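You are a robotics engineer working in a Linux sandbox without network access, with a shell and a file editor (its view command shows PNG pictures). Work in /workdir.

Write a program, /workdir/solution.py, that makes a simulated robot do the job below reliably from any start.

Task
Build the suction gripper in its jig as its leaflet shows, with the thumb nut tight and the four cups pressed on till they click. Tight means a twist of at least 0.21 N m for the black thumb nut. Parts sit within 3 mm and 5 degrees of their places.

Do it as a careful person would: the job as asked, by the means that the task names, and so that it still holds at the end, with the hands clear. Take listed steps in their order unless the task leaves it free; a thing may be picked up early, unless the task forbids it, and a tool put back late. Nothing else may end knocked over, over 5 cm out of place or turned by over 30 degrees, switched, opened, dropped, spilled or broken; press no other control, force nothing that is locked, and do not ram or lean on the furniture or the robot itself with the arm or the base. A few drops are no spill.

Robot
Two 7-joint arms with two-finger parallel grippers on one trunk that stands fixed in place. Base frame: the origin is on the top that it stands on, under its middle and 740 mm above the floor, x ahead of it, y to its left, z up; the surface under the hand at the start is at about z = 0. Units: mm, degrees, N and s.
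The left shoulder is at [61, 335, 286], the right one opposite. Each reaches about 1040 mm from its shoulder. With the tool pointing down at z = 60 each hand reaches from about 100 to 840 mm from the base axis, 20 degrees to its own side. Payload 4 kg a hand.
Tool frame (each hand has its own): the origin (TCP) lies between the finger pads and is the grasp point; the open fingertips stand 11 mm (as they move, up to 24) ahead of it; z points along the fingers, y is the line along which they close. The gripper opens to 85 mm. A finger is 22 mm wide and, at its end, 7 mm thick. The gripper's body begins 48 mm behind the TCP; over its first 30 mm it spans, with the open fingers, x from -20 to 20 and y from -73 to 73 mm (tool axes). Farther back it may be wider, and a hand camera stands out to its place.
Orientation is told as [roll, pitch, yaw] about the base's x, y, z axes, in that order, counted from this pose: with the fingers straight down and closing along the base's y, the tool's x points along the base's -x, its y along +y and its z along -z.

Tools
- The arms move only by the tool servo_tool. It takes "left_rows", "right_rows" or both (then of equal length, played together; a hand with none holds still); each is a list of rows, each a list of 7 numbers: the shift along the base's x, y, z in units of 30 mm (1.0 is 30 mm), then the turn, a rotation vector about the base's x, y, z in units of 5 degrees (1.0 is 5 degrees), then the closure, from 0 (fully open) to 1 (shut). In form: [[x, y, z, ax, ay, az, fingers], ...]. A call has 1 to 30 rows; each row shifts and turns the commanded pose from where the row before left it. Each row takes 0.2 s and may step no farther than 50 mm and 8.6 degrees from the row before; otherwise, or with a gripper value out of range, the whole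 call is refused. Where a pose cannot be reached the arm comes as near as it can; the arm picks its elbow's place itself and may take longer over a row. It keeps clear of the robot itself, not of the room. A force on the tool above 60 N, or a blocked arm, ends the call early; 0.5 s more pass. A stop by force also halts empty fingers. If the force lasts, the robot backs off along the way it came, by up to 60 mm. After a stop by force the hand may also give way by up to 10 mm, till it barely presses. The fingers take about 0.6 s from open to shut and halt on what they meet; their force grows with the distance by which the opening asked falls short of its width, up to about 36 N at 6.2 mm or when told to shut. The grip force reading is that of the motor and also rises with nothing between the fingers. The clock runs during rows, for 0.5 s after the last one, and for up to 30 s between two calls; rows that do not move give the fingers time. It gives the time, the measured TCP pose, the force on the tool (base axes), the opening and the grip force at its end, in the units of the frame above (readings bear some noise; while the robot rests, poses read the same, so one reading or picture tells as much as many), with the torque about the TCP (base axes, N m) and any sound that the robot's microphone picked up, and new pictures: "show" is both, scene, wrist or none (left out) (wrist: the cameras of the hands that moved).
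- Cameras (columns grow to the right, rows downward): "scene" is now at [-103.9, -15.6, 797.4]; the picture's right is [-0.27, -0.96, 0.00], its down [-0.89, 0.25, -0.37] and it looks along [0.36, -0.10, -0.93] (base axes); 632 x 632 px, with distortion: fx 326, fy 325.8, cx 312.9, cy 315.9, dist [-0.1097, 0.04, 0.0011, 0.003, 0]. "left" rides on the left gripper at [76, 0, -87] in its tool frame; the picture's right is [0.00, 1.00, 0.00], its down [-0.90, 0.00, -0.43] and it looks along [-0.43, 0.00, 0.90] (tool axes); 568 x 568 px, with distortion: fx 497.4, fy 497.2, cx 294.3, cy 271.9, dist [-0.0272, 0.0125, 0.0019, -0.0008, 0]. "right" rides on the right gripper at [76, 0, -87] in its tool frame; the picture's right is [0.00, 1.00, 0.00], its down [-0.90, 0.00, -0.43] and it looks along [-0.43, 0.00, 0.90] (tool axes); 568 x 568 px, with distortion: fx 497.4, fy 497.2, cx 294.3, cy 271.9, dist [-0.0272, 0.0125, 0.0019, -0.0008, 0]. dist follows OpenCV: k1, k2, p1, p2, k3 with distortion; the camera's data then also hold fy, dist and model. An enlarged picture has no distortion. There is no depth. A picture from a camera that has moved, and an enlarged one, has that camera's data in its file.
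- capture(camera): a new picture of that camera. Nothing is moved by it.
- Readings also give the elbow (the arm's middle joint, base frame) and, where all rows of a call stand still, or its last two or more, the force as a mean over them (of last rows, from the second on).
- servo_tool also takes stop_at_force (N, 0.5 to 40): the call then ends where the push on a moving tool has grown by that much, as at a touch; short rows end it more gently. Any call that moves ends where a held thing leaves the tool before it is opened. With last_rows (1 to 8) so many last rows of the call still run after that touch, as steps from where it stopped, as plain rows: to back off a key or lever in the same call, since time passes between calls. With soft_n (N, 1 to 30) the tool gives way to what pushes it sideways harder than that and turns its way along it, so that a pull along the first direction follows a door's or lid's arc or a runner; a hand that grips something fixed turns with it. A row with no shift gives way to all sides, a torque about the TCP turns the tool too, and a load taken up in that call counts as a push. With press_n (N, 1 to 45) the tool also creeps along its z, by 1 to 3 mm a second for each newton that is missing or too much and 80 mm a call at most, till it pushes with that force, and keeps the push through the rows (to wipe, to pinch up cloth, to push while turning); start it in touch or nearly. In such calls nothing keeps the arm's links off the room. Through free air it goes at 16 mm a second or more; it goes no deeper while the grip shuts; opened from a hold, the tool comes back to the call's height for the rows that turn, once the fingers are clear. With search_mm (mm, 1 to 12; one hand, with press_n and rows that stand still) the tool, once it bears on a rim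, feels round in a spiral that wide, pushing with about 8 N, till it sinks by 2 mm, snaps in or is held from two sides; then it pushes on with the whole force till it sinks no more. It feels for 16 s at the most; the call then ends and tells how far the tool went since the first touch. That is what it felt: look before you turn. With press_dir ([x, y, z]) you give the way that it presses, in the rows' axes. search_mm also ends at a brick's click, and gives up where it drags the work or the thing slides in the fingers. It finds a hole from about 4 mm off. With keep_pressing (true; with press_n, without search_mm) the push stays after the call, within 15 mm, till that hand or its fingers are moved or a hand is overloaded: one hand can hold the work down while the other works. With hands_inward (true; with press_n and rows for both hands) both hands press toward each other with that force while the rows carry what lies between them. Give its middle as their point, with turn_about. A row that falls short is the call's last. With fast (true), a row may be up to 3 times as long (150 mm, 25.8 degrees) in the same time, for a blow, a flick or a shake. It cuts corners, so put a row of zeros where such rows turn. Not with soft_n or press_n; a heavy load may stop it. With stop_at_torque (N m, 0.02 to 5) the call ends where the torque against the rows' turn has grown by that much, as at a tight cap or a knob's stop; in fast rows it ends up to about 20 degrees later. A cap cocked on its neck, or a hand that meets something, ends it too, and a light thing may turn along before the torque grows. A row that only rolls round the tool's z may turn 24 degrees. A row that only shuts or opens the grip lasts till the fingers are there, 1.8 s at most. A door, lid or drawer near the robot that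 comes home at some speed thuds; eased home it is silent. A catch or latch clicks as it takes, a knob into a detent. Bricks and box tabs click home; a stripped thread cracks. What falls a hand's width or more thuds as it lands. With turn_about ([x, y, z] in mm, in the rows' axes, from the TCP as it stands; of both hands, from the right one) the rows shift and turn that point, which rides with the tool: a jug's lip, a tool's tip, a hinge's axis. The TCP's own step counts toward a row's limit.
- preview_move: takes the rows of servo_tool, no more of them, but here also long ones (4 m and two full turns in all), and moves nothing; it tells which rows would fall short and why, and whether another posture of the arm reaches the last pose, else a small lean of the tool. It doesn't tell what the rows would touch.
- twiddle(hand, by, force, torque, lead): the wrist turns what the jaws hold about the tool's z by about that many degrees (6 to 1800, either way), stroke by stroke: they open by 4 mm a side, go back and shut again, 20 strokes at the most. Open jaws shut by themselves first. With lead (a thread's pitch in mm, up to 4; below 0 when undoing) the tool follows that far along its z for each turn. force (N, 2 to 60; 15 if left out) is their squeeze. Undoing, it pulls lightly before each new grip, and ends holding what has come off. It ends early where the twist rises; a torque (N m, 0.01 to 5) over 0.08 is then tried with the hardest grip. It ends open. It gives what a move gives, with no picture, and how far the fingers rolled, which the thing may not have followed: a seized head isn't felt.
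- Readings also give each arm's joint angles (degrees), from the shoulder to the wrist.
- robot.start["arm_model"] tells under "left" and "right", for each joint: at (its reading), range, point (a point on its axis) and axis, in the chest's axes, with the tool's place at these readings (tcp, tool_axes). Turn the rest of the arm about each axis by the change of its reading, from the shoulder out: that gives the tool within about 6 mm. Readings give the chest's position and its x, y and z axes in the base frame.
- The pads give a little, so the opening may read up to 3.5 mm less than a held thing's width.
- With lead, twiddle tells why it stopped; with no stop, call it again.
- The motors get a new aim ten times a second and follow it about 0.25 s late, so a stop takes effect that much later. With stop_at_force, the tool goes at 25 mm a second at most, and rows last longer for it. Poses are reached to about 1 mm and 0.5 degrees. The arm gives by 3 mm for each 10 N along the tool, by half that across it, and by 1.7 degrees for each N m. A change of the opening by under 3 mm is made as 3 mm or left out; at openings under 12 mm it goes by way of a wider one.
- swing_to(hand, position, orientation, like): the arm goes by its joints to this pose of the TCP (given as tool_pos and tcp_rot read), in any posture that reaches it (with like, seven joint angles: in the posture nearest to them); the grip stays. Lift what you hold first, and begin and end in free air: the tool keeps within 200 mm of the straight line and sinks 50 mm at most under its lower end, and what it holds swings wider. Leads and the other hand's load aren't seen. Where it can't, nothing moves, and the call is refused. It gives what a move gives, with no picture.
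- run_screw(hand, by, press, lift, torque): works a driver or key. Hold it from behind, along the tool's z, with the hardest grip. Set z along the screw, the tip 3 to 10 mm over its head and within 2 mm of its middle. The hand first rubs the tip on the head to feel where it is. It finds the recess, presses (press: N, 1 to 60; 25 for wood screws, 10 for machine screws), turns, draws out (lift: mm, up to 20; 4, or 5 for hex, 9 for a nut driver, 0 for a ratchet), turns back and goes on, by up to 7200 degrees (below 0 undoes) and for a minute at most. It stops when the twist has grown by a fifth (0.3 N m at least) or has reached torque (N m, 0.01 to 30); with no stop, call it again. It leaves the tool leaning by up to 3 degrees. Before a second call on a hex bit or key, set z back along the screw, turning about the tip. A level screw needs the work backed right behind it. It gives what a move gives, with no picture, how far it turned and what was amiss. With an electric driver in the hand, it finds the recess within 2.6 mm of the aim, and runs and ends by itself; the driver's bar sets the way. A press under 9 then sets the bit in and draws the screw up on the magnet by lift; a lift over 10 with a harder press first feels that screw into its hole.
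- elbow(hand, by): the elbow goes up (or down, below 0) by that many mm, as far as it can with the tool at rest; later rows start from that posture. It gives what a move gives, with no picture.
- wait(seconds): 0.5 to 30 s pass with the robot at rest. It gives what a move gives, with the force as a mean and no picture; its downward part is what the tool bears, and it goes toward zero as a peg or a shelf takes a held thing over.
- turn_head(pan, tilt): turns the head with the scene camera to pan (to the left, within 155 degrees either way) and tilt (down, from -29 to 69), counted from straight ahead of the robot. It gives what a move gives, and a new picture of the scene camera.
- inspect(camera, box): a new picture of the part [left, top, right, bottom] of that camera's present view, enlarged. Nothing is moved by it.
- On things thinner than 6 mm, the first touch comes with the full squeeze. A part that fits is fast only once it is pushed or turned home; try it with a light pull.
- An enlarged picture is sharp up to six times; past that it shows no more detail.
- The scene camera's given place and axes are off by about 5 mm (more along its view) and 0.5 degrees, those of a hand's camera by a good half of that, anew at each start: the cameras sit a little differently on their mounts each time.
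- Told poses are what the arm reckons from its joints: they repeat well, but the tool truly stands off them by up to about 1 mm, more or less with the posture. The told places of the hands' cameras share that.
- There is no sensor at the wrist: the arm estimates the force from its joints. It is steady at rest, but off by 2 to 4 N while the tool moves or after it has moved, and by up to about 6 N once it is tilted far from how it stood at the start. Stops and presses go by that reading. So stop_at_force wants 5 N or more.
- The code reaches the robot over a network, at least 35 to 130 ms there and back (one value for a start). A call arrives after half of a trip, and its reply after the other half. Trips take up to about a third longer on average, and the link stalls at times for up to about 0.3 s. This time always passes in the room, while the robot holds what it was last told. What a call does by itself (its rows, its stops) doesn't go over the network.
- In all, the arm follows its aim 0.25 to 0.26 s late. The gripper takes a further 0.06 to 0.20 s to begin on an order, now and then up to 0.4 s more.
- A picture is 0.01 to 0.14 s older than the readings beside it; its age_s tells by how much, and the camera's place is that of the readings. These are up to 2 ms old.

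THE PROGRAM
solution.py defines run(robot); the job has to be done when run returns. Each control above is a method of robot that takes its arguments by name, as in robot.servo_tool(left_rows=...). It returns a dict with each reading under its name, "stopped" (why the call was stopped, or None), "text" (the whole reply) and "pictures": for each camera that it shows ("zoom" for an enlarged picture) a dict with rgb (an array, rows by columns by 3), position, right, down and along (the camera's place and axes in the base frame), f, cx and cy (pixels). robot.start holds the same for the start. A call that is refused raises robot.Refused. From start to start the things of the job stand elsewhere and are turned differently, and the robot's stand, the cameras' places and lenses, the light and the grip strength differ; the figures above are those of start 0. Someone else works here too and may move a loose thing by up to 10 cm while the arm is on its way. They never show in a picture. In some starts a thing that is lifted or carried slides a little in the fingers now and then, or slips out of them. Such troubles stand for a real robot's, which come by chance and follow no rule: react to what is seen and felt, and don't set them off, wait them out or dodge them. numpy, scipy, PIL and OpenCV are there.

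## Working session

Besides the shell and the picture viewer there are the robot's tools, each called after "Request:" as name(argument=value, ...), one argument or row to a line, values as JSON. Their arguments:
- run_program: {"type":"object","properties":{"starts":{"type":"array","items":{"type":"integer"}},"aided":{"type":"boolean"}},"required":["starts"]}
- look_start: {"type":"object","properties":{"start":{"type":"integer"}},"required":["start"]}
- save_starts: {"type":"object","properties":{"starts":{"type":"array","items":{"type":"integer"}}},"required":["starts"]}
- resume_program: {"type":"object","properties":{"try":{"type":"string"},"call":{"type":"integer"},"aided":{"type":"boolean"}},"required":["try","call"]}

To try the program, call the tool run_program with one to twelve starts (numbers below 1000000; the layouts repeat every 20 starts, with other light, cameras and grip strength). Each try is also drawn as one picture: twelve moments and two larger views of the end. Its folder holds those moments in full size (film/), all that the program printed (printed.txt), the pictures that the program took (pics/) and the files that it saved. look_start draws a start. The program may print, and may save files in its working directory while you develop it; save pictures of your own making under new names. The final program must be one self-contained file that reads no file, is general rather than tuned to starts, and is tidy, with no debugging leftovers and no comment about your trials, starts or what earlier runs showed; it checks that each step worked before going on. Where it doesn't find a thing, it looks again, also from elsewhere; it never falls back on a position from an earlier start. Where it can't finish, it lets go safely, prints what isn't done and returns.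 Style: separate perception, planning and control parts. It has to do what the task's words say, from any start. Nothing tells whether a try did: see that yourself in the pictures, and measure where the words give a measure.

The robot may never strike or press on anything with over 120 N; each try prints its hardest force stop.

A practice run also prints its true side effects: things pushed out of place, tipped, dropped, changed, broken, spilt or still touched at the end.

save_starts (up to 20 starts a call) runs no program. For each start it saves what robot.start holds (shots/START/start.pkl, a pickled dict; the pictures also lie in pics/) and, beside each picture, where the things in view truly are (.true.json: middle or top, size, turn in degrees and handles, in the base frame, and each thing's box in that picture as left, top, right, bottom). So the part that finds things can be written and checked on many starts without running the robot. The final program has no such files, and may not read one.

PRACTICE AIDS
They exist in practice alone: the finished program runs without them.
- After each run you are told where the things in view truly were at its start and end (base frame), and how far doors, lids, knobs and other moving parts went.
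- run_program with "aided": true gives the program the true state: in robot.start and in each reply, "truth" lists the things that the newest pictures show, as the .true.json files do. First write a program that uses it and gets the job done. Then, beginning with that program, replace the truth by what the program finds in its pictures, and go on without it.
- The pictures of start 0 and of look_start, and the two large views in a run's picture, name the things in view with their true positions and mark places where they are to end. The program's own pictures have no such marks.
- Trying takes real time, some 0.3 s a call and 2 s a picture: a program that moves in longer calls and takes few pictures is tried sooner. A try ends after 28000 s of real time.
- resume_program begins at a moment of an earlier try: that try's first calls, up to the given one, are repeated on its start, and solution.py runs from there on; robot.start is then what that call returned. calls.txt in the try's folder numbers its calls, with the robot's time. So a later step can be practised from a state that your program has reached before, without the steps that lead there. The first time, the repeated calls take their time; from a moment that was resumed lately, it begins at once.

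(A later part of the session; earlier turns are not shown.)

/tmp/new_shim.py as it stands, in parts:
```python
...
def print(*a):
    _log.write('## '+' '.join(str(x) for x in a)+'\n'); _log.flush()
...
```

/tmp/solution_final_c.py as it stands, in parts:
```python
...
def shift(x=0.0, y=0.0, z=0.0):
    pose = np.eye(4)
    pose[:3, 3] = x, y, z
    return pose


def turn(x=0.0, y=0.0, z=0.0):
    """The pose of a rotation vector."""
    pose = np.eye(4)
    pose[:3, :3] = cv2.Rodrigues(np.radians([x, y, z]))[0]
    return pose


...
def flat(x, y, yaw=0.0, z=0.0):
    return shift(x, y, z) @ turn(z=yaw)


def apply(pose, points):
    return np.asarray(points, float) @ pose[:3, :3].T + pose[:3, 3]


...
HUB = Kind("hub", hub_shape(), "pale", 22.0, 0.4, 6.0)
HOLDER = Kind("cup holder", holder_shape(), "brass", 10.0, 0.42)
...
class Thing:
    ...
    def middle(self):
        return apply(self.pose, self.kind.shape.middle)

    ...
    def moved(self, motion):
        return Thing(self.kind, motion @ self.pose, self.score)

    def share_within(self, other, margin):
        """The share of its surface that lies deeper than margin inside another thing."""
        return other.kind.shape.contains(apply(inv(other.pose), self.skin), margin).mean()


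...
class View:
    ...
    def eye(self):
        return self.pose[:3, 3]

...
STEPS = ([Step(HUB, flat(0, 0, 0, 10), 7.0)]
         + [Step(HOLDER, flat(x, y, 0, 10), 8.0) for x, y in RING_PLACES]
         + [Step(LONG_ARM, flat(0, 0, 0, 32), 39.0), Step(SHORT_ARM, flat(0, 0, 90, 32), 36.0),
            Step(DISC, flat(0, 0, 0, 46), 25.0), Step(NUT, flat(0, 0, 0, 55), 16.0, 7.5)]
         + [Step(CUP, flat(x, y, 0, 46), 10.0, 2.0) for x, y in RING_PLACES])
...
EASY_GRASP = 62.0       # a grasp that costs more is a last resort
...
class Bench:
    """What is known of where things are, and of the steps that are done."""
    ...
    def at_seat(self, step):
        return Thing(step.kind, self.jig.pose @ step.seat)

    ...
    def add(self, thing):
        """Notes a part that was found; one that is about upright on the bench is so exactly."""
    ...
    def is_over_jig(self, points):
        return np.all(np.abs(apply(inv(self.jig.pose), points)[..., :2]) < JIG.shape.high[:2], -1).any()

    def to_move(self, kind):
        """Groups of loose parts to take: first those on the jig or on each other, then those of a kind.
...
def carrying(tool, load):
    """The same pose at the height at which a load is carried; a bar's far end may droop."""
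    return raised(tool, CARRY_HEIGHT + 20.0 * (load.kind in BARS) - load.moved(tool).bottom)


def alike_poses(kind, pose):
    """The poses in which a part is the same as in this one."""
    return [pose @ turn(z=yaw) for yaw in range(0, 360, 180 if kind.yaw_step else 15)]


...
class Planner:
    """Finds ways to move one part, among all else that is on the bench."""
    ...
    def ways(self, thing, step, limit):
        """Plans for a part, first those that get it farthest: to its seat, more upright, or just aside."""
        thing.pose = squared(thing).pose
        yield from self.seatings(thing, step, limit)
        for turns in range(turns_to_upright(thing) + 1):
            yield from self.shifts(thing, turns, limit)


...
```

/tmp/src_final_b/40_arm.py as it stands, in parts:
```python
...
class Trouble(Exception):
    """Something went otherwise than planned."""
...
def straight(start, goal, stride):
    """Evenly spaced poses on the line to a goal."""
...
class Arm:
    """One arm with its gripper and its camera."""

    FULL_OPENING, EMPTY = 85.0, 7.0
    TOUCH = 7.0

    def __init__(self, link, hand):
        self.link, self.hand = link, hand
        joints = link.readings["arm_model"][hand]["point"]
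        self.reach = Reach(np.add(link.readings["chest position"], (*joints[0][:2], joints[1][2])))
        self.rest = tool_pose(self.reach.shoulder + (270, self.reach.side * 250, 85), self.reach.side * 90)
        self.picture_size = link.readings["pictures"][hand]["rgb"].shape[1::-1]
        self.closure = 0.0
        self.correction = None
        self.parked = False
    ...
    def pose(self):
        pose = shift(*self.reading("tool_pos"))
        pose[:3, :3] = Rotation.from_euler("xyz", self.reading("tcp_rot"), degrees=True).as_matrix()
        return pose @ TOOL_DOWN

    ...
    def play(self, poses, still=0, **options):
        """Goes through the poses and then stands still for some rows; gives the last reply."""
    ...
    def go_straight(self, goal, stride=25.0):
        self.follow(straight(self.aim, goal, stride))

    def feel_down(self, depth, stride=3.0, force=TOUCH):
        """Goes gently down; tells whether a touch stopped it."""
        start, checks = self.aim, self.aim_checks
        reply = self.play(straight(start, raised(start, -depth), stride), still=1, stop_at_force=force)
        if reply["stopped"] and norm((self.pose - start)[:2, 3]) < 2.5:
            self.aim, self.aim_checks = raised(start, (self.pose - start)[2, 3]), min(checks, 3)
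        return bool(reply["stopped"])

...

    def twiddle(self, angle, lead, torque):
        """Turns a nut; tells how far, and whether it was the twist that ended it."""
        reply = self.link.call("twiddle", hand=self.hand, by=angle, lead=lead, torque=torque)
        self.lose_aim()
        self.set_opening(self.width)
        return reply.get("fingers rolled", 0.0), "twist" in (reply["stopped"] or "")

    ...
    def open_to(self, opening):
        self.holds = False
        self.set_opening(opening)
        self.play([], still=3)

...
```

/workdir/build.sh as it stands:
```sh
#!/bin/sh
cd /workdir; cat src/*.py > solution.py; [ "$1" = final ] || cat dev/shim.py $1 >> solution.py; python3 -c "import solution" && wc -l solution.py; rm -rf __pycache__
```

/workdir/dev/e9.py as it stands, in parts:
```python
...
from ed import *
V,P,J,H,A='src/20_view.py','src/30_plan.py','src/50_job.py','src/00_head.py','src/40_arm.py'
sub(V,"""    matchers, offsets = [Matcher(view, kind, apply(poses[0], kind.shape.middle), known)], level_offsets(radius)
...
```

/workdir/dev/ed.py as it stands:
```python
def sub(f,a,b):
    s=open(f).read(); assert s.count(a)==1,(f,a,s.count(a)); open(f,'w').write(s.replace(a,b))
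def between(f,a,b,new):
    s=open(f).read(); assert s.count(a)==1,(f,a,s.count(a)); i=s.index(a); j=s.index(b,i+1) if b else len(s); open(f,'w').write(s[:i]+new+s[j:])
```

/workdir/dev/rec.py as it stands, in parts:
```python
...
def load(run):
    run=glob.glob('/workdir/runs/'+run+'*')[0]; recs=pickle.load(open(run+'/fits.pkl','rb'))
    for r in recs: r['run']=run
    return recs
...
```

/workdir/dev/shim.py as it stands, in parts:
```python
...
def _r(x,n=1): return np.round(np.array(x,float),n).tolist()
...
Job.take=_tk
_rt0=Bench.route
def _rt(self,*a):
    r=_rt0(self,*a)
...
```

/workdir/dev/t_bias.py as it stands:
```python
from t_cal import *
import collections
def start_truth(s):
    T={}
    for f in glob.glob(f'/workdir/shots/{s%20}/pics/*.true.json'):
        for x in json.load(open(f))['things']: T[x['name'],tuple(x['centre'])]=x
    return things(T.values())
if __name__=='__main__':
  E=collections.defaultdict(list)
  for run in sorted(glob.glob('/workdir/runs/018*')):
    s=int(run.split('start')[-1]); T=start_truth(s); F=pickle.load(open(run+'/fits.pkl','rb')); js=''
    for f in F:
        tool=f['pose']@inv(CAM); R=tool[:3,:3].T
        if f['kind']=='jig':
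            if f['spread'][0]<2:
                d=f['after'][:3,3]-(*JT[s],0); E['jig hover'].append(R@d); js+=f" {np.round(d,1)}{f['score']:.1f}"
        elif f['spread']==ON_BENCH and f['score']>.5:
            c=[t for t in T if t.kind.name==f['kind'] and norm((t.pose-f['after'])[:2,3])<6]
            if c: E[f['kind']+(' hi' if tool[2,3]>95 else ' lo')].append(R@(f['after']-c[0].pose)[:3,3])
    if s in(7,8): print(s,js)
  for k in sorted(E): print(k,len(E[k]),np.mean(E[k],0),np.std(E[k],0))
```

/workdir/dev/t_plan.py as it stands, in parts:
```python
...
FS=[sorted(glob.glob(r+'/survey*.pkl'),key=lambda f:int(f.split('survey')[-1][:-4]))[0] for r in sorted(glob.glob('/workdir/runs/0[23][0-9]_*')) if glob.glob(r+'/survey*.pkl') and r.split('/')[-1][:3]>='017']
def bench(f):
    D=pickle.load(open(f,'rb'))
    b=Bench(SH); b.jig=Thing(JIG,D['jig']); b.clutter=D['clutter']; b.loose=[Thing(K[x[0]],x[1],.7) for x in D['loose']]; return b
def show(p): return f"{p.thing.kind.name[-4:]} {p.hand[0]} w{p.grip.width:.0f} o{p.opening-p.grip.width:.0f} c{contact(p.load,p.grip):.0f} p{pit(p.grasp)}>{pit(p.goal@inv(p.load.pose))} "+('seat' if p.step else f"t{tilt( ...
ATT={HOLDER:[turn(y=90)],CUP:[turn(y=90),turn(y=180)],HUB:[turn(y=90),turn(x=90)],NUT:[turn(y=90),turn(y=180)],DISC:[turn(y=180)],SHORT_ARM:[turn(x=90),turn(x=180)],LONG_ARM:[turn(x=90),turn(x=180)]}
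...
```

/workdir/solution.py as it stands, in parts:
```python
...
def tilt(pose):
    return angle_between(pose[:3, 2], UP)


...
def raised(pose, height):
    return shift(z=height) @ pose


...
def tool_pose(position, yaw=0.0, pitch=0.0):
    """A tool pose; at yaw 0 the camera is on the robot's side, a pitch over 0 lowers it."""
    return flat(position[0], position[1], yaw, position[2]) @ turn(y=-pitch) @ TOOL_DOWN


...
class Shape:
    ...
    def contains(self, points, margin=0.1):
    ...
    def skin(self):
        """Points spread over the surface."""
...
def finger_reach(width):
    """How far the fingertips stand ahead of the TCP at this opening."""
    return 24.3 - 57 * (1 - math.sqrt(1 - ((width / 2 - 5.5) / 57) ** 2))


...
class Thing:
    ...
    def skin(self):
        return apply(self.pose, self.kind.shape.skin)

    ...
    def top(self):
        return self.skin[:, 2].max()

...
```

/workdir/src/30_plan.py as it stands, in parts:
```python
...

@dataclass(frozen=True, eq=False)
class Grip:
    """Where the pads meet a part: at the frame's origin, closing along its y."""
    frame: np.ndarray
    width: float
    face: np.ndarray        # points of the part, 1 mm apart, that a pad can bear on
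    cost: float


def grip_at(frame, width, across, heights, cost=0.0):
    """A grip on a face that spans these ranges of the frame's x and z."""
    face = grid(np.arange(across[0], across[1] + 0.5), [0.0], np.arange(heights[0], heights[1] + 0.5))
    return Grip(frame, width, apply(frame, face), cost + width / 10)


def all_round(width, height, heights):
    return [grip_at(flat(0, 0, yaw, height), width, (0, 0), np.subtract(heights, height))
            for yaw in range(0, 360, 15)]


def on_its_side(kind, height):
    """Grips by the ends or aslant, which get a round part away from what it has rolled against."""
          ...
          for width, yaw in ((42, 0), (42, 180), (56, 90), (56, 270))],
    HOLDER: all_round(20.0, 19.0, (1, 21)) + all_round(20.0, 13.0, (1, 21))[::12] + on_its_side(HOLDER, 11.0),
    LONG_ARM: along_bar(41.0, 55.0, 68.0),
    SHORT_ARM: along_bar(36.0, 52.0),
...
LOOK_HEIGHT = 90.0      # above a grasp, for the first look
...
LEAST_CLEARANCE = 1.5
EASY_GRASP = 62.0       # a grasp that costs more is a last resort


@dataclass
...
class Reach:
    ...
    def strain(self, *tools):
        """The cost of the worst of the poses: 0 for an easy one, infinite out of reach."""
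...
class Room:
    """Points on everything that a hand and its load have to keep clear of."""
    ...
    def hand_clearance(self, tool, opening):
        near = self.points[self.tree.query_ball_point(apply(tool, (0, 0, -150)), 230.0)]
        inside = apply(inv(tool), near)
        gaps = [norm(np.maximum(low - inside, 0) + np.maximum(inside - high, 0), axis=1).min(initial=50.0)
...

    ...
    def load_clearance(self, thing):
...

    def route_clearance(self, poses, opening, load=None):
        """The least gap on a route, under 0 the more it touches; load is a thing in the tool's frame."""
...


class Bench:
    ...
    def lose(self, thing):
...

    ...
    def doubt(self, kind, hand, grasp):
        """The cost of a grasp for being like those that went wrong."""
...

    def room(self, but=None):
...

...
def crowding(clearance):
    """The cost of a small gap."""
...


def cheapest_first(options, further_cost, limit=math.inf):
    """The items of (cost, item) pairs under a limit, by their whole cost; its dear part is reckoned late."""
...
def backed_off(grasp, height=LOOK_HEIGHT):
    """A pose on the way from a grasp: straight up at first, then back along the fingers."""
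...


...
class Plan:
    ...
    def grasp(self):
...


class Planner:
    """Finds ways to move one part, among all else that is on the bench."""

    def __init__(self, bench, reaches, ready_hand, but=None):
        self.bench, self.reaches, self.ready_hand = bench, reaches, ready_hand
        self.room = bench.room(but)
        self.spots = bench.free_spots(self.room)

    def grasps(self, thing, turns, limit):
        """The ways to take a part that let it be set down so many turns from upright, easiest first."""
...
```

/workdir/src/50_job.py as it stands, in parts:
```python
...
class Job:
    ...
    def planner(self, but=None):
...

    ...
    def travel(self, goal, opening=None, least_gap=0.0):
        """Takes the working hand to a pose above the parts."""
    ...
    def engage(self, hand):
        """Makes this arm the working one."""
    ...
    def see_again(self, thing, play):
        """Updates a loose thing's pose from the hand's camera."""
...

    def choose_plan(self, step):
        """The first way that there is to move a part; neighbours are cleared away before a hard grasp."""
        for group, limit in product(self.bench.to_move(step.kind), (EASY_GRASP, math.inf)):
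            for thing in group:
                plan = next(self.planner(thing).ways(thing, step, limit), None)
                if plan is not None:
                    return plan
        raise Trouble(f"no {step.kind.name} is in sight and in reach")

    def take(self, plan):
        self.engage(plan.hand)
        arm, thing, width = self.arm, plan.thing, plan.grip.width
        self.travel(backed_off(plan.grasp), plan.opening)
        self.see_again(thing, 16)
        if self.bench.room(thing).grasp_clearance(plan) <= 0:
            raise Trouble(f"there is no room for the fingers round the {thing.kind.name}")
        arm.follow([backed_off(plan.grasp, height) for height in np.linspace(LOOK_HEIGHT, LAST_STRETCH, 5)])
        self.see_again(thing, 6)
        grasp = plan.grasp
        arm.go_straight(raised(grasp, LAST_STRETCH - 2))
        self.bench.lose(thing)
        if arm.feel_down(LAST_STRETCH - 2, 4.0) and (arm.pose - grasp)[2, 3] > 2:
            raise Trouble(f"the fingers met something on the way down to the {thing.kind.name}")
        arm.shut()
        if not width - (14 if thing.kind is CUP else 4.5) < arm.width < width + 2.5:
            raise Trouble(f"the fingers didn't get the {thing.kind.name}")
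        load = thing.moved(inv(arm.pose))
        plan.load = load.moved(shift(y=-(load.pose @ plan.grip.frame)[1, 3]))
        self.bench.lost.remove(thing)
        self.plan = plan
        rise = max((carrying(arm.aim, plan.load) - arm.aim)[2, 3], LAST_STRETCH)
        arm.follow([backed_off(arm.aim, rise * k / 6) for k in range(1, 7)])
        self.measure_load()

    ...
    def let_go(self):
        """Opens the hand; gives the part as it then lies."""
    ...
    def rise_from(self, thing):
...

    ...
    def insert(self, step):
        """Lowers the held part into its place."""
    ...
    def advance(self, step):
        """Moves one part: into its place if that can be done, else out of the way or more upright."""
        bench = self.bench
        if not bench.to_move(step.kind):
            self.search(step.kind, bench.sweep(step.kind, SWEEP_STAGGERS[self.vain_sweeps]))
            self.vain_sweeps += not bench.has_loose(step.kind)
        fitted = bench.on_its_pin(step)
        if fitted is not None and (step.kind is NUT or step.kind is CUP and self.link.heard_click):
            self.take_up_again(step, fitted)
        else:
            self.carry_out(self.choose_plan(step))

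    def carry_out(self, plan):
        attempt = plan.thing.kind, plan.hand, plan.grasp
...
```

View /tmp/a.png

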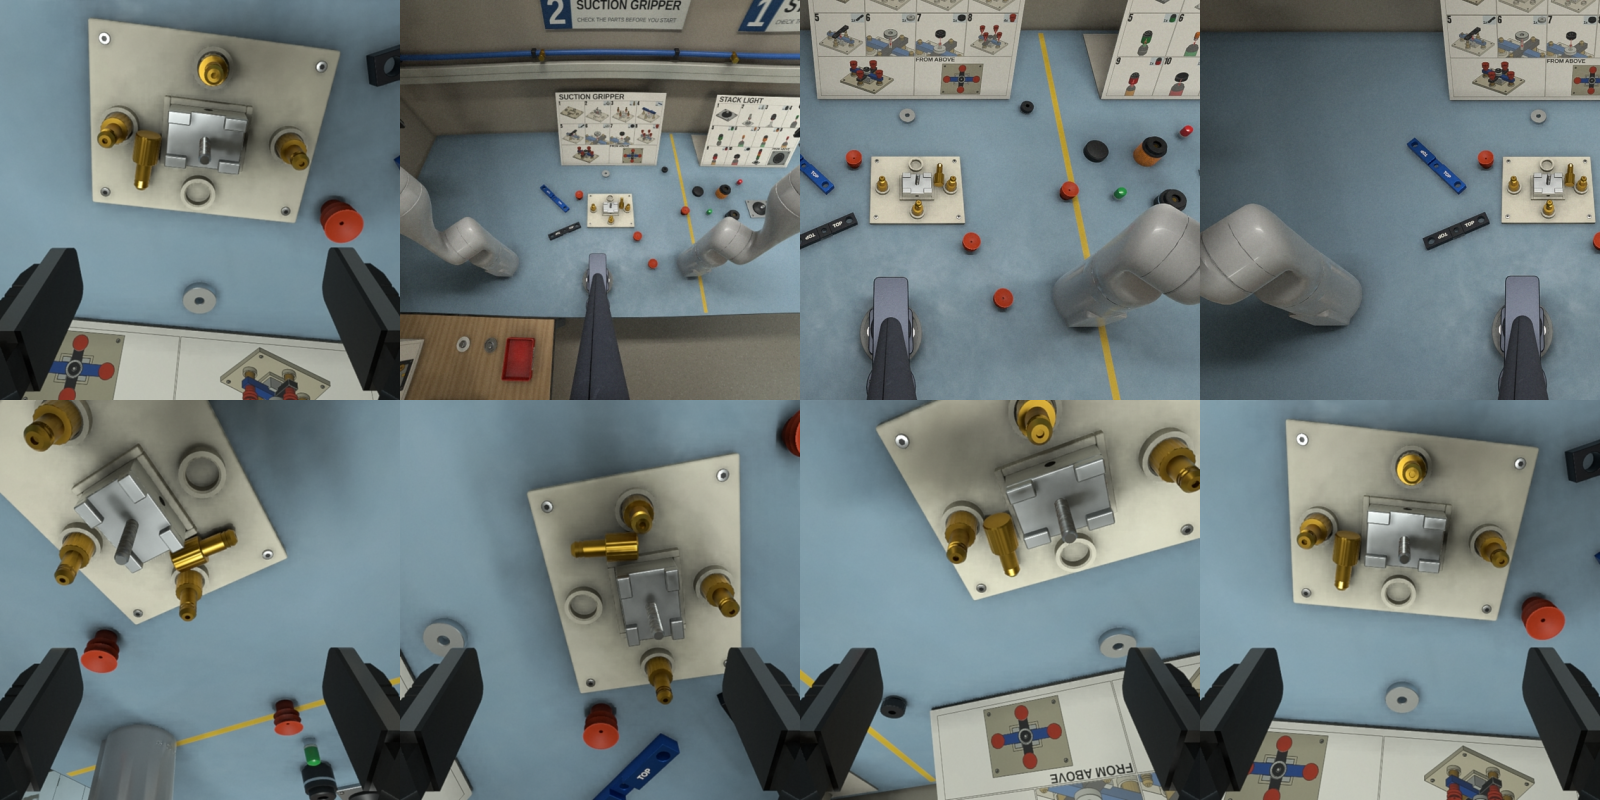

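```bash
cd /workdir; cat > dev/t_jig.py <<'E'
from t_plan import *
def setup(seed):
    rng=np.random.default_rng(seed); b=bench(FS[rng.integers(len(FS))])
    n=[1,2,3,4,4,7,8,9,10,11,12,8][seed%12]; s=STEPS[n]
    for st in STEPS[:n]:
        c=[t for t in b.loose if t.kind is st.kind]
        if c: b.loose.remove(c[0])
        b.done.append(st)
    b.loose=[t for t in b.loose if t.kind is not s.kind]
    if seed==0:
        n=4; s=STEPS[4]; b.done=[STEPS[i] for i in range(5)]; b.jig.pose=flat(270,-50,90); s=[x for x in STEPS[1:5] if b.at_seat(x).middle[0]>310][0]; b.done.remove(s)
        b.loose=[t for t in b.loose if not b.is_over_jig(t.skin) and t.kind is not HUB]
        t=Thing(HOLDER,turn(z=-7)@turn(y=90)); return b,s,t.moved(shift(*((296,-95,20)-t.middle)))
    fixed=[b.jig]+b.seated
    hit=lambda t:any(t.share_within(k,0.15)>0 or k.share_within(t,0.15)>0 for k in fixed)
    while True:
        att=ATT[s.kind]+[np.eye(4)]*(s.kind is not HOLDER or rng.random()<.3)
        p=apply(b.jig.pose,(rng.uniform(-75,75),rng.uniform(-58,58),0))
        t=Thing(s.kind,turn(z=rng.uniform(0,360))@att[rng.integers(len(att))]); t=t.moved(shift(p[0]-t.middle[0],p[1]-t.middle[1],10.2-t.bottom))
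        if hit(t): continue
        a=rng.uniform(0,6.3); d=shift(math.cos(a),math.sin(a))
        for _ in range(120):
            if hit(t.moved(d)) or not b.is_over_jig(t.middle): break
            t=t.moved(d)
        if b.is_over_jig(t.middle): return b,s,t
def jcase(seed):
    b,s,t=setup(seed); b.loose.append(t); J=inv(b.jig.pose)
    out=f'{seed} n{len(b.done)} {s.kind.name[-6:]} {apply(J,t.middle).round()[:2]} ax{(J@t.pose)[:3,2].round(1)}:'; t0=time.time()
    P=next((p for G in b.to_move(s.kind)[:1] for L in (EASY_GRASP,math.inf) for x in G[:1] for p in Planner(b,R,'left',x).ways(x,s,L)),None)
    return s.kind.name,out+(' '+show(P) if P else ' STUCK')+f' {time.time()-t0:.0f}s'
if __name__=='__main__':
    seeds=range(int(sys.argv[1]),int(sys.argv[2]))
    with Pool(2) as p: res=p.map(jcase,seeds,1)
    for k,r in res:
        if '-a' in sys.argv or ('STUCK' in r and '-q' not in sys.argv): print(r)
    print(Counter(k for k,r in res if 'STUCK' in r),Counter(k for k,r in res))
E
./build.sh final; time python3 dev/t_jig.py 0 120; rm -rf __pycache__
```

```text
2225 solution.py
Still running in the background as job /tmp/bash_jobs.1000/28b5ea334ac5 (pid 12457).
```

```bash
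cat /tmp/bash_jobs.1000/28b5ea334ac5/stdout | cut -c1-200; tail -4 /tmp/bash_jobs.1000/28b5ea334ac5/stderr; nproc
```

```text
2225 solution.py
0 n4 holder [-45. -26.] ax[-0.1 -1.   0. ]: STUCK 5s
6 n8 mb nut [ 26. -44.] ax[ 0.3 -0.9  0. ]: STUCK 6s
8 n10 on cup [-36. -37.] ax[0. 0. 1.]: STUCK 35s
9 n11 on cup [34. 37.] ax[0. 0. 1.]: STUCK 32s
10 n12 on cup [27. 38.] ax[0. 0. 1.]: STUCK 37s
15 n4 holder [40. 34.] ax[-0.3  0.9  0. ]: STUCK 5s
18 n8 mb nut [37. 39.] ax[0. 0. 1.]: STUCK 32s
21 n11 on cup [-42. -38.] ax[-0.  0. -1.]: STUCK 29s
23 n8 mb nut [20. 42.] ax[ 1.  -0.3  0. ]: STUCK 5s
29 n7 p disc [50. 27.] ax[-0.  0. -1.]: STUCK 11s
32 n10 on cup [27. 54.] ax[0. 0. 1.]: STUCK 34s
34 n12 on cup [ 45. -30.] ax[0.9 0.4 0. ]: STUCK 7s
38 n3 holder [-33.  32.] ax[1.  0.1 0. ]: STUCK 4s
45 n11 on cup [51. 27.] ax[0. 0. 1.]: STUCK 34s
47 n8 mb nut [ 57. -26.] ax[-0.6  0.8  0. ]: STUCK 7s
52 n4 holder [-51. -19.] ax[0. 0. 1.]: STUCK 30s
56 n10 on cup [-45.  34.] ax[-0.1 -1.   0. ]: STUCK 7s
58 n12 on cup [ 30. -49.] ax[ 1.  -0.3  0. ]: STUCK 8s
62 n3 holder [-52.  20.] ax[0. 0. 1.]: STUCK 26s
65 n7 p disc [-52. -29.] ax[-0. -0. -1.]: STUCK 12s
66 n8 mb nut [ 31. -40.] ax[0. 0. 1.]: STUCK 28s
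68 n10 on cup [38. 36.] ax[0. 0. 1.]: STUCK 33s
69 n11 on cup [30. 52.] ax[-0.  0. -1.]: STUCK 21s
73 n2 holder [ 36. -36.] ax[-0.8 -0.6  0. ]: STUCK 5s
78 n8 mb nut [-47.  27.] ax[-0. -0. -1.]: STUCK 8s
80 n10 on cup [-47. -26.] ax[ 0.1 -1.   0. ]: STUCK 8s
81 n11 on cup [35. 39.] ax[-1.  -0.1  0. ]: STUCK 8s
84 n1 holder [37. 45.] ax[ 1.  -0.1  0. ]: STUCK 7s
89 n7 p disc [-57.  31.] ax[ 0.  0. -1.]: STUCK 12s
90 n8 mb nut [ 31. -40.] ax[0. 0. 1.]: STUCK 41s
91 n9 on cup [48. 29.] ax[1.  0.3 0. ]: STUCK 6s
93 n11 on cup [-46.  32.] ax[ 0.  0. -1.]: STUCK 25s
103 n9 on cup [ 36. -41.] ax[ 0.  0. -1.]: STUCK 25s
104 n10 on cup [ 30. -42.] ax[-0.2 -1.   0. ]: STUCK 8s
105 n11 on cup [-30.  48.] ax[-0.  0. -1.]: STUCK 22s
106 n12 on cup [ 45. -35.] ax[ 0.  0. -1.]: STUCK 27s
109 n2 holder [-37. -30.] ax[-0.6  0.8  0. ]: STUCK 6s
113 n7 p disc [-50. -31.] ax[-0.  0. -1.]: STUCK 11s
119 n8 mb nut [ 30. -35.] ax[-0.4  0.9  0. ]: STUCK 6s
Counter({'suction cup': 19, 'cup holder': 8, 'thumb nut': 8, 'clamp disc': 4}) Counter({'cup holder': 50, 'suction cup': 40, 'thumb nut': 20, 'clamp disc': 10})

real	9m42.381s
user	19m4.489s
sys	0m0.564s
2
```

```bash
cd /workdir; cp -r src /tmp/src_final_c; python3 - <<'E'
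import sys; sys.path.insert(0,'dev'); sys.dont_write_bytecode=True
from ed import *
P='src/30_plan.py'; J='src/50_job.py'; A='src/40_arm.py'
sub(P,'''def all_round(width, height, heights):
    return [grip_at(flat(0, 0, yaw, height), width, (0, 0), np.subtract(heights, height))
''','''def all_round(width, height, heights, cost=0.0):
    return [grip_at(flat(0, 0, yaw, height), width, (0, 0), np.subtract(heights, height), cost)
''')
sub(P,'''    HOLDER: all_round(20.0, 19.0, (1, 21)) + all_round(20.0, 13.0, (1, 21))[::12] + on_its_side(HOLDER, 11.0),
''','''    HOLDER: (all_round(20.0, 19.0, (1, 21)) + all_round(20.0, 13.0, (1, 21))[::12] + on_its_side(HOLDER, 11.0)
             + all_round(12.0, 36.0, (23, 43), 20.0)[::3]),
''')
sub(P,'''EASY_GRASP = 62.0       # a grasp that costs more is a last resort
''','''EASY_GRASP = 62.0       # a grasp that costs more is a last resort
DRAG_STROKE = 24.0      # a part that rolls under the fingertips mustn't roll past their end
''')
sub(P,'''class Planner:
''','''@dataclass
class Drag:
    """How one hand draws a part along, with its shut fingertips pressed on the part's top."""
    hand: str
    thing: Thing
    touch: np.ndarray       # the tool's pose
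    stroke: np.ndarray


class Planner:
''')
open(P,'a').write('''
    def strokes(self, thing):
        """The shifts by which a part can slide clear of what it lies against, each with the gap it leaves."""
        beside = Room([self.room.points[self.room.points[:, 2] > thing.bottom + 3]])
        near = beside.points[beside.tree.query_ball_point(thing.middle, 120.0)]

        def overlap(stroke):
            return thing.kind.shape.contains(apply(inv(thing.pose), near - stroke), 1.0).sum()

        for bearing in range(0, 360, 15):
            stroke = apply(turn(z=bearing), (DRAG_STROKE, 0.0, 0.0))
            gap = beside.load_clearance(thing.moved(shift(*stroke)))
            is_free = max(overlap(share * stroke) for share in (0.25, 0.5, 0.75, 1.0)) <= overlap(0 * stroke)
            if is_free and gap > beside.load_clearance(thing) + 2:
                yield stroke, gap

    def drags(self, thing):
        """The ways to draw a part that the fingers can't get round into the open, easiest first."""
        tops, options = thing.skin[thing.skin[:, 2] > thing.top - 1], []
        for (stroke, gap), yaw, ahead in product(self.strokes(thing), range(0, 360, 30), range(-5, 21, 5)):
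            tips = tops.mean(0) + ahead * stroke / DRAG_STROKE
            touch = raised(tool_pose(tips, yaw), finger_reach(0.0))
            if np.all(np.abs(apply(inv(touch), tops)[:, :2]) < (9.0, 6.0), 1).any():
                cost = abs(ahead + 3) / 2 + abs(stroke @ touch[:3, 1]) / 5 - gap
                for hand, reach in self.reaches.items():
                    effort = reach.strain(touch, backed_off(touch)) + self.bench.doubt(thing.kind, hand, touch)
                    options.append((cost + effort, Drag(hand, thing, touch, stroke)))

        def tightness(drag):
            poses = [raised(drag.touch, height) for height in np.linspace(-2.0, LOOK_HEIGHT, 4)]
            return crowding(self.room.route_clearance(poses + [shift(*drag.stroke) @ poses[0]], 0.0)) / 2

        return cheapest_first(options, tightness)
''')
sub(A,'''    def twiddle(self''','''    def drag(self, stroke):
        """Presses lightly on what the fingertips touch, and draws it along till something stops it."""
        start = raised(self.aim, -self.DRAG_PRESS)
        self.play([start], still=1)
        self.play(straight(start, shift(*stroke) @ start, 3.0), still=1, stop_at_force=15.0)

    def twiddle(self''')
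sub(A,'''    TOUCH = 7.0
''','''    TOUCH = 7.0
    DRAG_PRESS = 2.5    # mm of the arm's give, which is about 8 N
''')
between(J,'    def choose_plan(self, step):','    def take(self, plan):','''    def choose_plan(self, step):
        """The first way that there is to move a part; neighbours are cleared away before a hard grasp."""
        for group in self.bench.to_move(step.kind):
            plans = (plan for limit, thing in product((EASY_GRASP, math.inf), group)
                     for plan in self.planner(thing).ways(thing, step, limit))
            drags = (drag for thing in group for drag in self.planner(thing).drags(thing))
            plan = next(chain(plans, drags), None)
            if plan is not None:
                return plan
        raise Trouble(f"no {step.kind.name} is in sight and in reach")

    def draw_out(self, drag):
        """Draws a wedged part towards the open; where it ends up is then to be found anew."""
        self.engage(drag.hand)
        arm, thing, before = self.arm, drag.thing, drag.thing.middle
        self.bench.failed.append((thing.kind, drag.hand, drag.touch))
        self.travel(backed_off(drag.touch), 50.0)
        self.see_again(thing, 6)
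        arm.open_to(0.0)
        arm.go_straight(raised(shift(*(thing.middle - before)) @ drag.touch, 12.0), 15.0)
        self.bench.lose(thing)
        if arm.feel_down(24.0, 2.0):
            arm.drag(drag.stroke)
        self.rise_from(thing)
        raise Trouble(f"the fingers can't get round the {thing.kind.name}, so it was drawn aside")

''')
sub(J,'''        else:
            self.carry_out(self.choose_plan(step))
''','''        elif isinstance(plan := self.choose_plan(step), Drag):
            self.draw_out(plan)
        else:
            self.carry_out(plan)
''')
E
./build.sh final; grep -n -A3 'def draw_out\|def take(' solution.py | head -12; cat > dev/t_drag.py <<'E'
from t_jig import *
SEEDS=[0,6,8,9,10,15,18,21,23,29,32,34,38,45,47,52,56,58,62,65,66,68,69,73,78,80,81,84,89,90,91,93,103,104,105,106,109,113,119]
def dcase(seed):
    b,s,t=setup(seed); b.loose.append(t); J=inv(b.jig.pose)
    out=f'{seed} {s.kind.name[-4:]} {apply(J,t.middle).round()[:2]} t{tilt(t.pose):.0f}:'; t0=time.time()
    for k in range(4):
        P=next((p for L in (EASY_GRASP,math.inf) for p in Planner(b,R,'left',t).ways(t,s,L)),None) if k or s.kind is HOLDER else None
        if P: return out+' '+show(P)+f' {time.time()-t0:.0f}s'
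        pl=Planner(b,R,'left',t); D=next(pl.drags(t),None)
        if not D: return out+f' STUCK ({len(list(pl.strokes(t)))} strokes)'
        out+=f' drag{(J[:3,:3]@D.stroke).round()[:2]} c{pl.room.hand_clearance(D.touch,0):.0f}'
        rolls=tilt(t.pose)%180>45 and abs(t.pose[:3,2]@D.stroke)<12
        t.pose=shift(*D.stroke*(0.5 if rolls else 1))@t.pose
    return out+' LOOP'
if __name__=='__main__':
    with Pool(2) as p:
        for r in p.map(dcase,[int(a) for a in sys.argv[1:]] or SEEDS,1): print(r)
E
time python3 dev/t_drag.py; rm -rf __pycache__
```

```text
2295 solution.py
2040:    def draw_out(self, drag):
2041-        """Draws a wedged part towards the open; where it ends up is then to be found anew."""
2042-        self.engage(drag.hand)
2043-        arm, thing, before = self.arm, drag.thing, drag.thing.middle
--
2055:    def take(self, plan):
2056-        self.engage(plan.hand)
2057-        arm, thing, width = self.arm, plan.thing, plan.grip.width
2058-        self.travel(backed_off(plan.grasp), plan.opening)
0 lder [-45. -26.] t90: lder l w12 o18 c16 p0>0 t90 3s
6  nut [ 26. -44.] t90: drag[23. -6.] c10  nut r w28 o18 c8 p0>0 t90 3s
8  cup [-36. -37.] t0: drag[-12. -21.] c14  cup l w32 o18 c17 p0>0 seat 1s
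9  cup [34. 37.] t0: drag[17. 17.] c14  cup l w32 o18 c17 p0>0 seat 4s
10  cup [27. 38.] t0: drag[17. 17.] c5  cup l w32 o18 c16 p-10>-10 seat 8s
15 lder [40. 34.] t90: drag[12. 21.] c9 lder l w20 o18 c16 p0>0 t90 9s
18  nut [37. 39.] t0: drag[17. 17.] c12  nut l w28 o18 c8 p0>0 seat 5s
21  cup [-42. -38.] t180: drag[-12. -21.] c9  cup l w32 o18 c11 p0>0 t180 11s
23  nut [20. 42.] t90: drag[21. 12.] c9  nut l w28 o9 c8 p0>0 t90 4s
29 disc [50. 27.] t180: drag[ 6. 23.] c9 disc l w34 o18 c4 p0>0 seat 3s
32  cup [27. 54.] t0: drag[23.  6.] c12  cup l w32 o18 c17 p0>0 seat 1s
34  cup [ 45. -30.] t90: drag[  0. -24.] c4  cup l w30 o9 c24 p-20>-20 t90 10s
38 lder [-33.  32.] t90: drag[-21.  12.] c7 lder r w20 o18 c3 p0>0 t90 7s
45  cup [51. 27.] t0: drag[ 6. 23.] c11  cup l w32 o18 c17 p0>0 seat 2s
47  nut [ 57. -26.] t90: drag[  0. -24.] c12  nut l w28 o18 c9 p0>0 t90 3s
52 lder [-51. -19.] t0: lder l w12 o18 c13 p0>0 seat 7s
56  cup [-45.  34.] t90: drag[ 0. 24.] c10  cup r w30 o18 c24 p10>10 t90 5s
58  cup [ 30. -49.] t90: drag[ 21. -12.] c10  cup l w32 o9 c14 p0>0 t90 2s
62 lder [-52.  20.] t0: lder l w12 o18 c13 p0>0 seat 4s
65 disc [-52. -29.] t180: drag[ -6. -23.] c9 disc l w34 o18 c4 p0>0 seat 3s
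66  nut [ 31. -40.] t0: drag[ 17. -17.] c12  nut l w28 o18 c7 p0>0 seat 6s
68  cup [38. 36.] t0: drag[12. 21.] c14  cup l w32 o18 c17 p0>0 seat 2s
69  cup [30. 52.] t180: drag[21. 12.] c12  cup l w32 o18 c8 p0>0 t180 7s
73 lder [ 36. -36.] t90: drag[ 17. -17.] c9 lder l w12 o9 c17 p0>0 t90 9s
78  nut [-47.  27.] t180: drag[-12.  21.] c11  nut l w28 o18 c5 p0>0 t180 62s
80  cup [-47. -26.] t90: drag[-12. -21.] c11  cup l w32 o18 c15 p0>0 t90 2s
81  cup [35. 39.] t90: drag[12. 21.] c9  cup l w32 o9 c14 p0>0 t90 3s
84 lder [37. 45.] t90: lder l w12 o18 c16 p0>0 t90 3s
89 disc [-57.  31.] t180: drag[-6. 23.] c9 disc l w34 o18 c4 p0>0 seat 3s
90  nut [ 31. -40.] t0: drag[ 17. -17.] c13  nut l w28 o18 c7 p0>0 seat 6s
91  cup [48. 29.] t90: drag[12. 21.] c13  cup l w32 o9 c14 p0>0 t90 2s
93  cup [-46.  32.] t180: drag[-6. 23.] c11  cup l w32 o18 c12 p0>0 t180 8s
103  cup [ 36. -41.] t180: drag[ 17. -17.] c13  cup l w32 o18 c9 p0>0 t180 10s
104  cup [ 30. -42.] t90: drag[ 17. -17.] c10  cup l w32 o9 c15 p0>0 t90 4s
105  cup [-30.  48.] t180: drag[-21.  12.] c12  cup l w32 o18 c12 p0>0 t180 7s
106  cup [ 45. -35.] t180: drag[  6. -23.] c13  cup l w32 o18 c12 p0>0 t180 10s
109 lder [-37. -30.] t90: drag[-12. -21.] c11 lder l w20 o9 c4 p0>0 t90 10s
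113 disc [-50. -31.] t180: drag[ -6. -23.] c9 disc l w34 o18 c4 p0>0 seat 4s
119  nut [ 30. -35.] t90: drag[ 21. -12.] c11  nut l w14 o9 c25 p0>0 t90 3s
real	2m11.762s
user	4m18.430s
sys	0m0.226s
```

```bash
cd /workdir; python3 - <<'E'
import sys; sys.path.insert(0,'dev'); sys.dont_write_bytecode=True
from ed import *
sub('dev/shim.py','''_rt0=Bench.route
''','''_do0=Job.draw_out
def _do(self,d):
    _truth.pop('tool',None); t=d.thing; J=inv(self.bench.jig.pose)
    print('DRAG',t.kind.name,_r(t.middle,0),'in jig',_r(apply(J,t.middle),0),'tilt',round(tilt(t.pose)),d.hand,'by',_r(d.stroke,0)); _do0(self,d)
Job.draw_out=_do
_rt0=Bench.route
''')
open('dev/xwedge.py','w').write('''

# lets parts go over the jig's inner corners
_once=set(); _rng=[]
_as0=Job.assemble
def _as(self,step):
    n=STEPS.index(step); b=self.bench; arm=self.arm
    if not _rng: _rng.append(np.random.default_rng(int(abs(b.jig.pose[1,3]*1000))))
    rng=_rng[0]
    if n not in (4,7,8,10,12) or n in _once: return _as0(self,step)
    _once.add(n); load=self.plan.load
    lo={4:(36,26),7:(48,30),8:(36,37),10:(36,37),12:(36,37)}[n]
    xy=(np.array(lo)+rng.uniform(-5,3,2))*rng.choice([-1,1],2)
    if n==4: xy=np.array([46,23])*rng.choice([-1,1],2)+rng.uniform(-3,3,2)
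    room=b.room(); best=None
    for z in np.arange(14,70,4.):
        for pose in alike_poses(step.kind,b.jig.pose@shift(*xy,z)):
            tool=pose@inv(load.pose)
            if arm.reach.strain(tool)<5 and room.hand_clearance(tool,arm.width+10)>2 and room.load_clearance(Thing(step.kind,pose))>2: best=pose; break
        if best is not None: break
    print('WEDGE',step.kind.name,_r(xy),'z',z)
    tool=best@inv(load.pose); self.travel(carrying(tool,load)); arm.go_straight(tool,15)
    t=self.let_go(); b.lose(t); self.rise_from(t); raise Trouble('wedged on purpose')
Job.assemble=_as
''')
E
./build.sh
```

```text
2413 solution.py
```

Request:
run_program(
  starts=[88],
)

```text
start 88: the program ran to its end; ended at 856 s after 355 calls; force stops 0; side effects: none; picture: runs/051_start88/film.png
truly, at the start (base frame, mm): gripper hub middle [388.0, -182.0, 31.0], turned 0.0 degrees; brass cup holder middle [240.0, -197.0, 23.0], turned -53.0 degrees; brass cup holder middle [293.0, -259.0, 23.0], turned 153.0 degrees; brass cup holder middle [172.0, -35.0, 23.0], turned -76.0 degrees; brass cup holder middle [226.0, -248.0, 23.0], turned 115.0 degrees; long blue arm middle [323.0, 175.0, 7.0], turned -134.0 degrees; short black arm middle [183.0, 124.0, 7.0], turned -65.0 degrees; clamp disc middle [442.0, -35.0, 5.0], turned 16.0 degrees; black thumb nut middle [463.0, -294.0, 7.0], turned 102.0 degrees; red suction cup middle [259.0, -342.0, 15.0], turned -116.0 degrees; red suction cup middle [329.0, 73.0, 15.0], turned 117.0 degrees; red suction cup middle [157.0, -145.0, 15.0], turned 92.0 degrees; red suction cup middle [57.0, -191.0, 15.0], turned -64.0 degrees; gripper leaflet middle [584.0, -50.0, 133.0], turned -90.0 degrees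; orange lens middle [345.0, -520.0, 26.0], turned 180.0 degrees; red light insert middle [395.0, -610.0, 16.0], turned 180.0 degrees
truly, at the end (base frame, mm): gripper hub middle [270.0, -50.0, 41.0], turned 90.0 degrees; brass cup holder middle [220.0, -50.0, 33.0], turned -7.0 degrees; brass cup holder middle [320.0, -50.0, 33.0], turned -156.0 degrees; brass cup holder middle [270.0, 16.0, 33.0], turned -93.0 degrees; brass cup holder middle [270.0, -116.0, 33.0], turned 108.0 degrees; long blue arm middle [270.0, -51.0, 39.0], turned -90.0 degrees; short black arm middle [270.0, -50.0, 39.0], turned -180.0 degrees; clamp disc middle [270.0, -50.0, 50.0], turned 30.0 degrees; black thumb nut middle [270.0, -50.0, 62.0], turned 129.0 degrees; red suction cup middle [320.0, -50.0, 62.0], turned -88.0 degrees; red suction cup middle [220.0, -50.0, 62.0], turned 72.0 degrees; red suction cup middle [270.0, -116.0, 62.0], turned 107.0 degrees; red suction cup middle [270.0, 16.0, 62.0], turned -34.0 degrees; orange lens middle [345.0, -520.0, 26.0], turned 180.0 degrees; red light insert middle [395.0, -610.0, 16.0], turned 180.0 degrees; black terminal base middle [235.0, -530.0, 21.0], turned 180.0 degrees
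```

```bash
cd /workdir; d=$(ls -d runs/*_start88 | tail -1); echo $d; grep -c 'leant' $d/log.txt; grep '^##' $d/log.txt | grep -A16 'slipped' | grep -v 'PLACE\|LINED\|GAP \|GUESS\|SURVEY' | cut -c1-130; ./build.sh dev/xwedge.py
```

```text
runs/051_start88
0
## cup holder: the part has slipped out of the left hand
## LOCATED cup holder s0.84 [223.1, -253.1, 23.3] tilt 0 bottom 0.3 cpu5
## TAKE cup holder [223.0, -253.0, 23.0] tilt 0 left open 18.0 touch 8 pitch 0 seat
## AGAIN cup holder s0.77 moved[-0.9, -0.2, 0.0]
## AGAIN cup holder s0.80 moved[0.1, -0.2, 0.0]
## HELD cup holder s0.77 moved[-0.1, -0.2, 0.1] [-0.0, -0.0, -0.0] tilt 0.0
## HELD cup holder s0.78 moved[-0.8, 0.1, 0.0] [0.0, -0.0, 0.0] tilt 0.2
## HELD cup holder s0.79 moved[0.6, 0.3, 0.1] [0.0, -0.0, -0.0] tilt 0.2
## DOUBT cup holder 1 s0.07 d[0.0, 0.2, 0.1] tilt 0.0 
2437 solution.py
```

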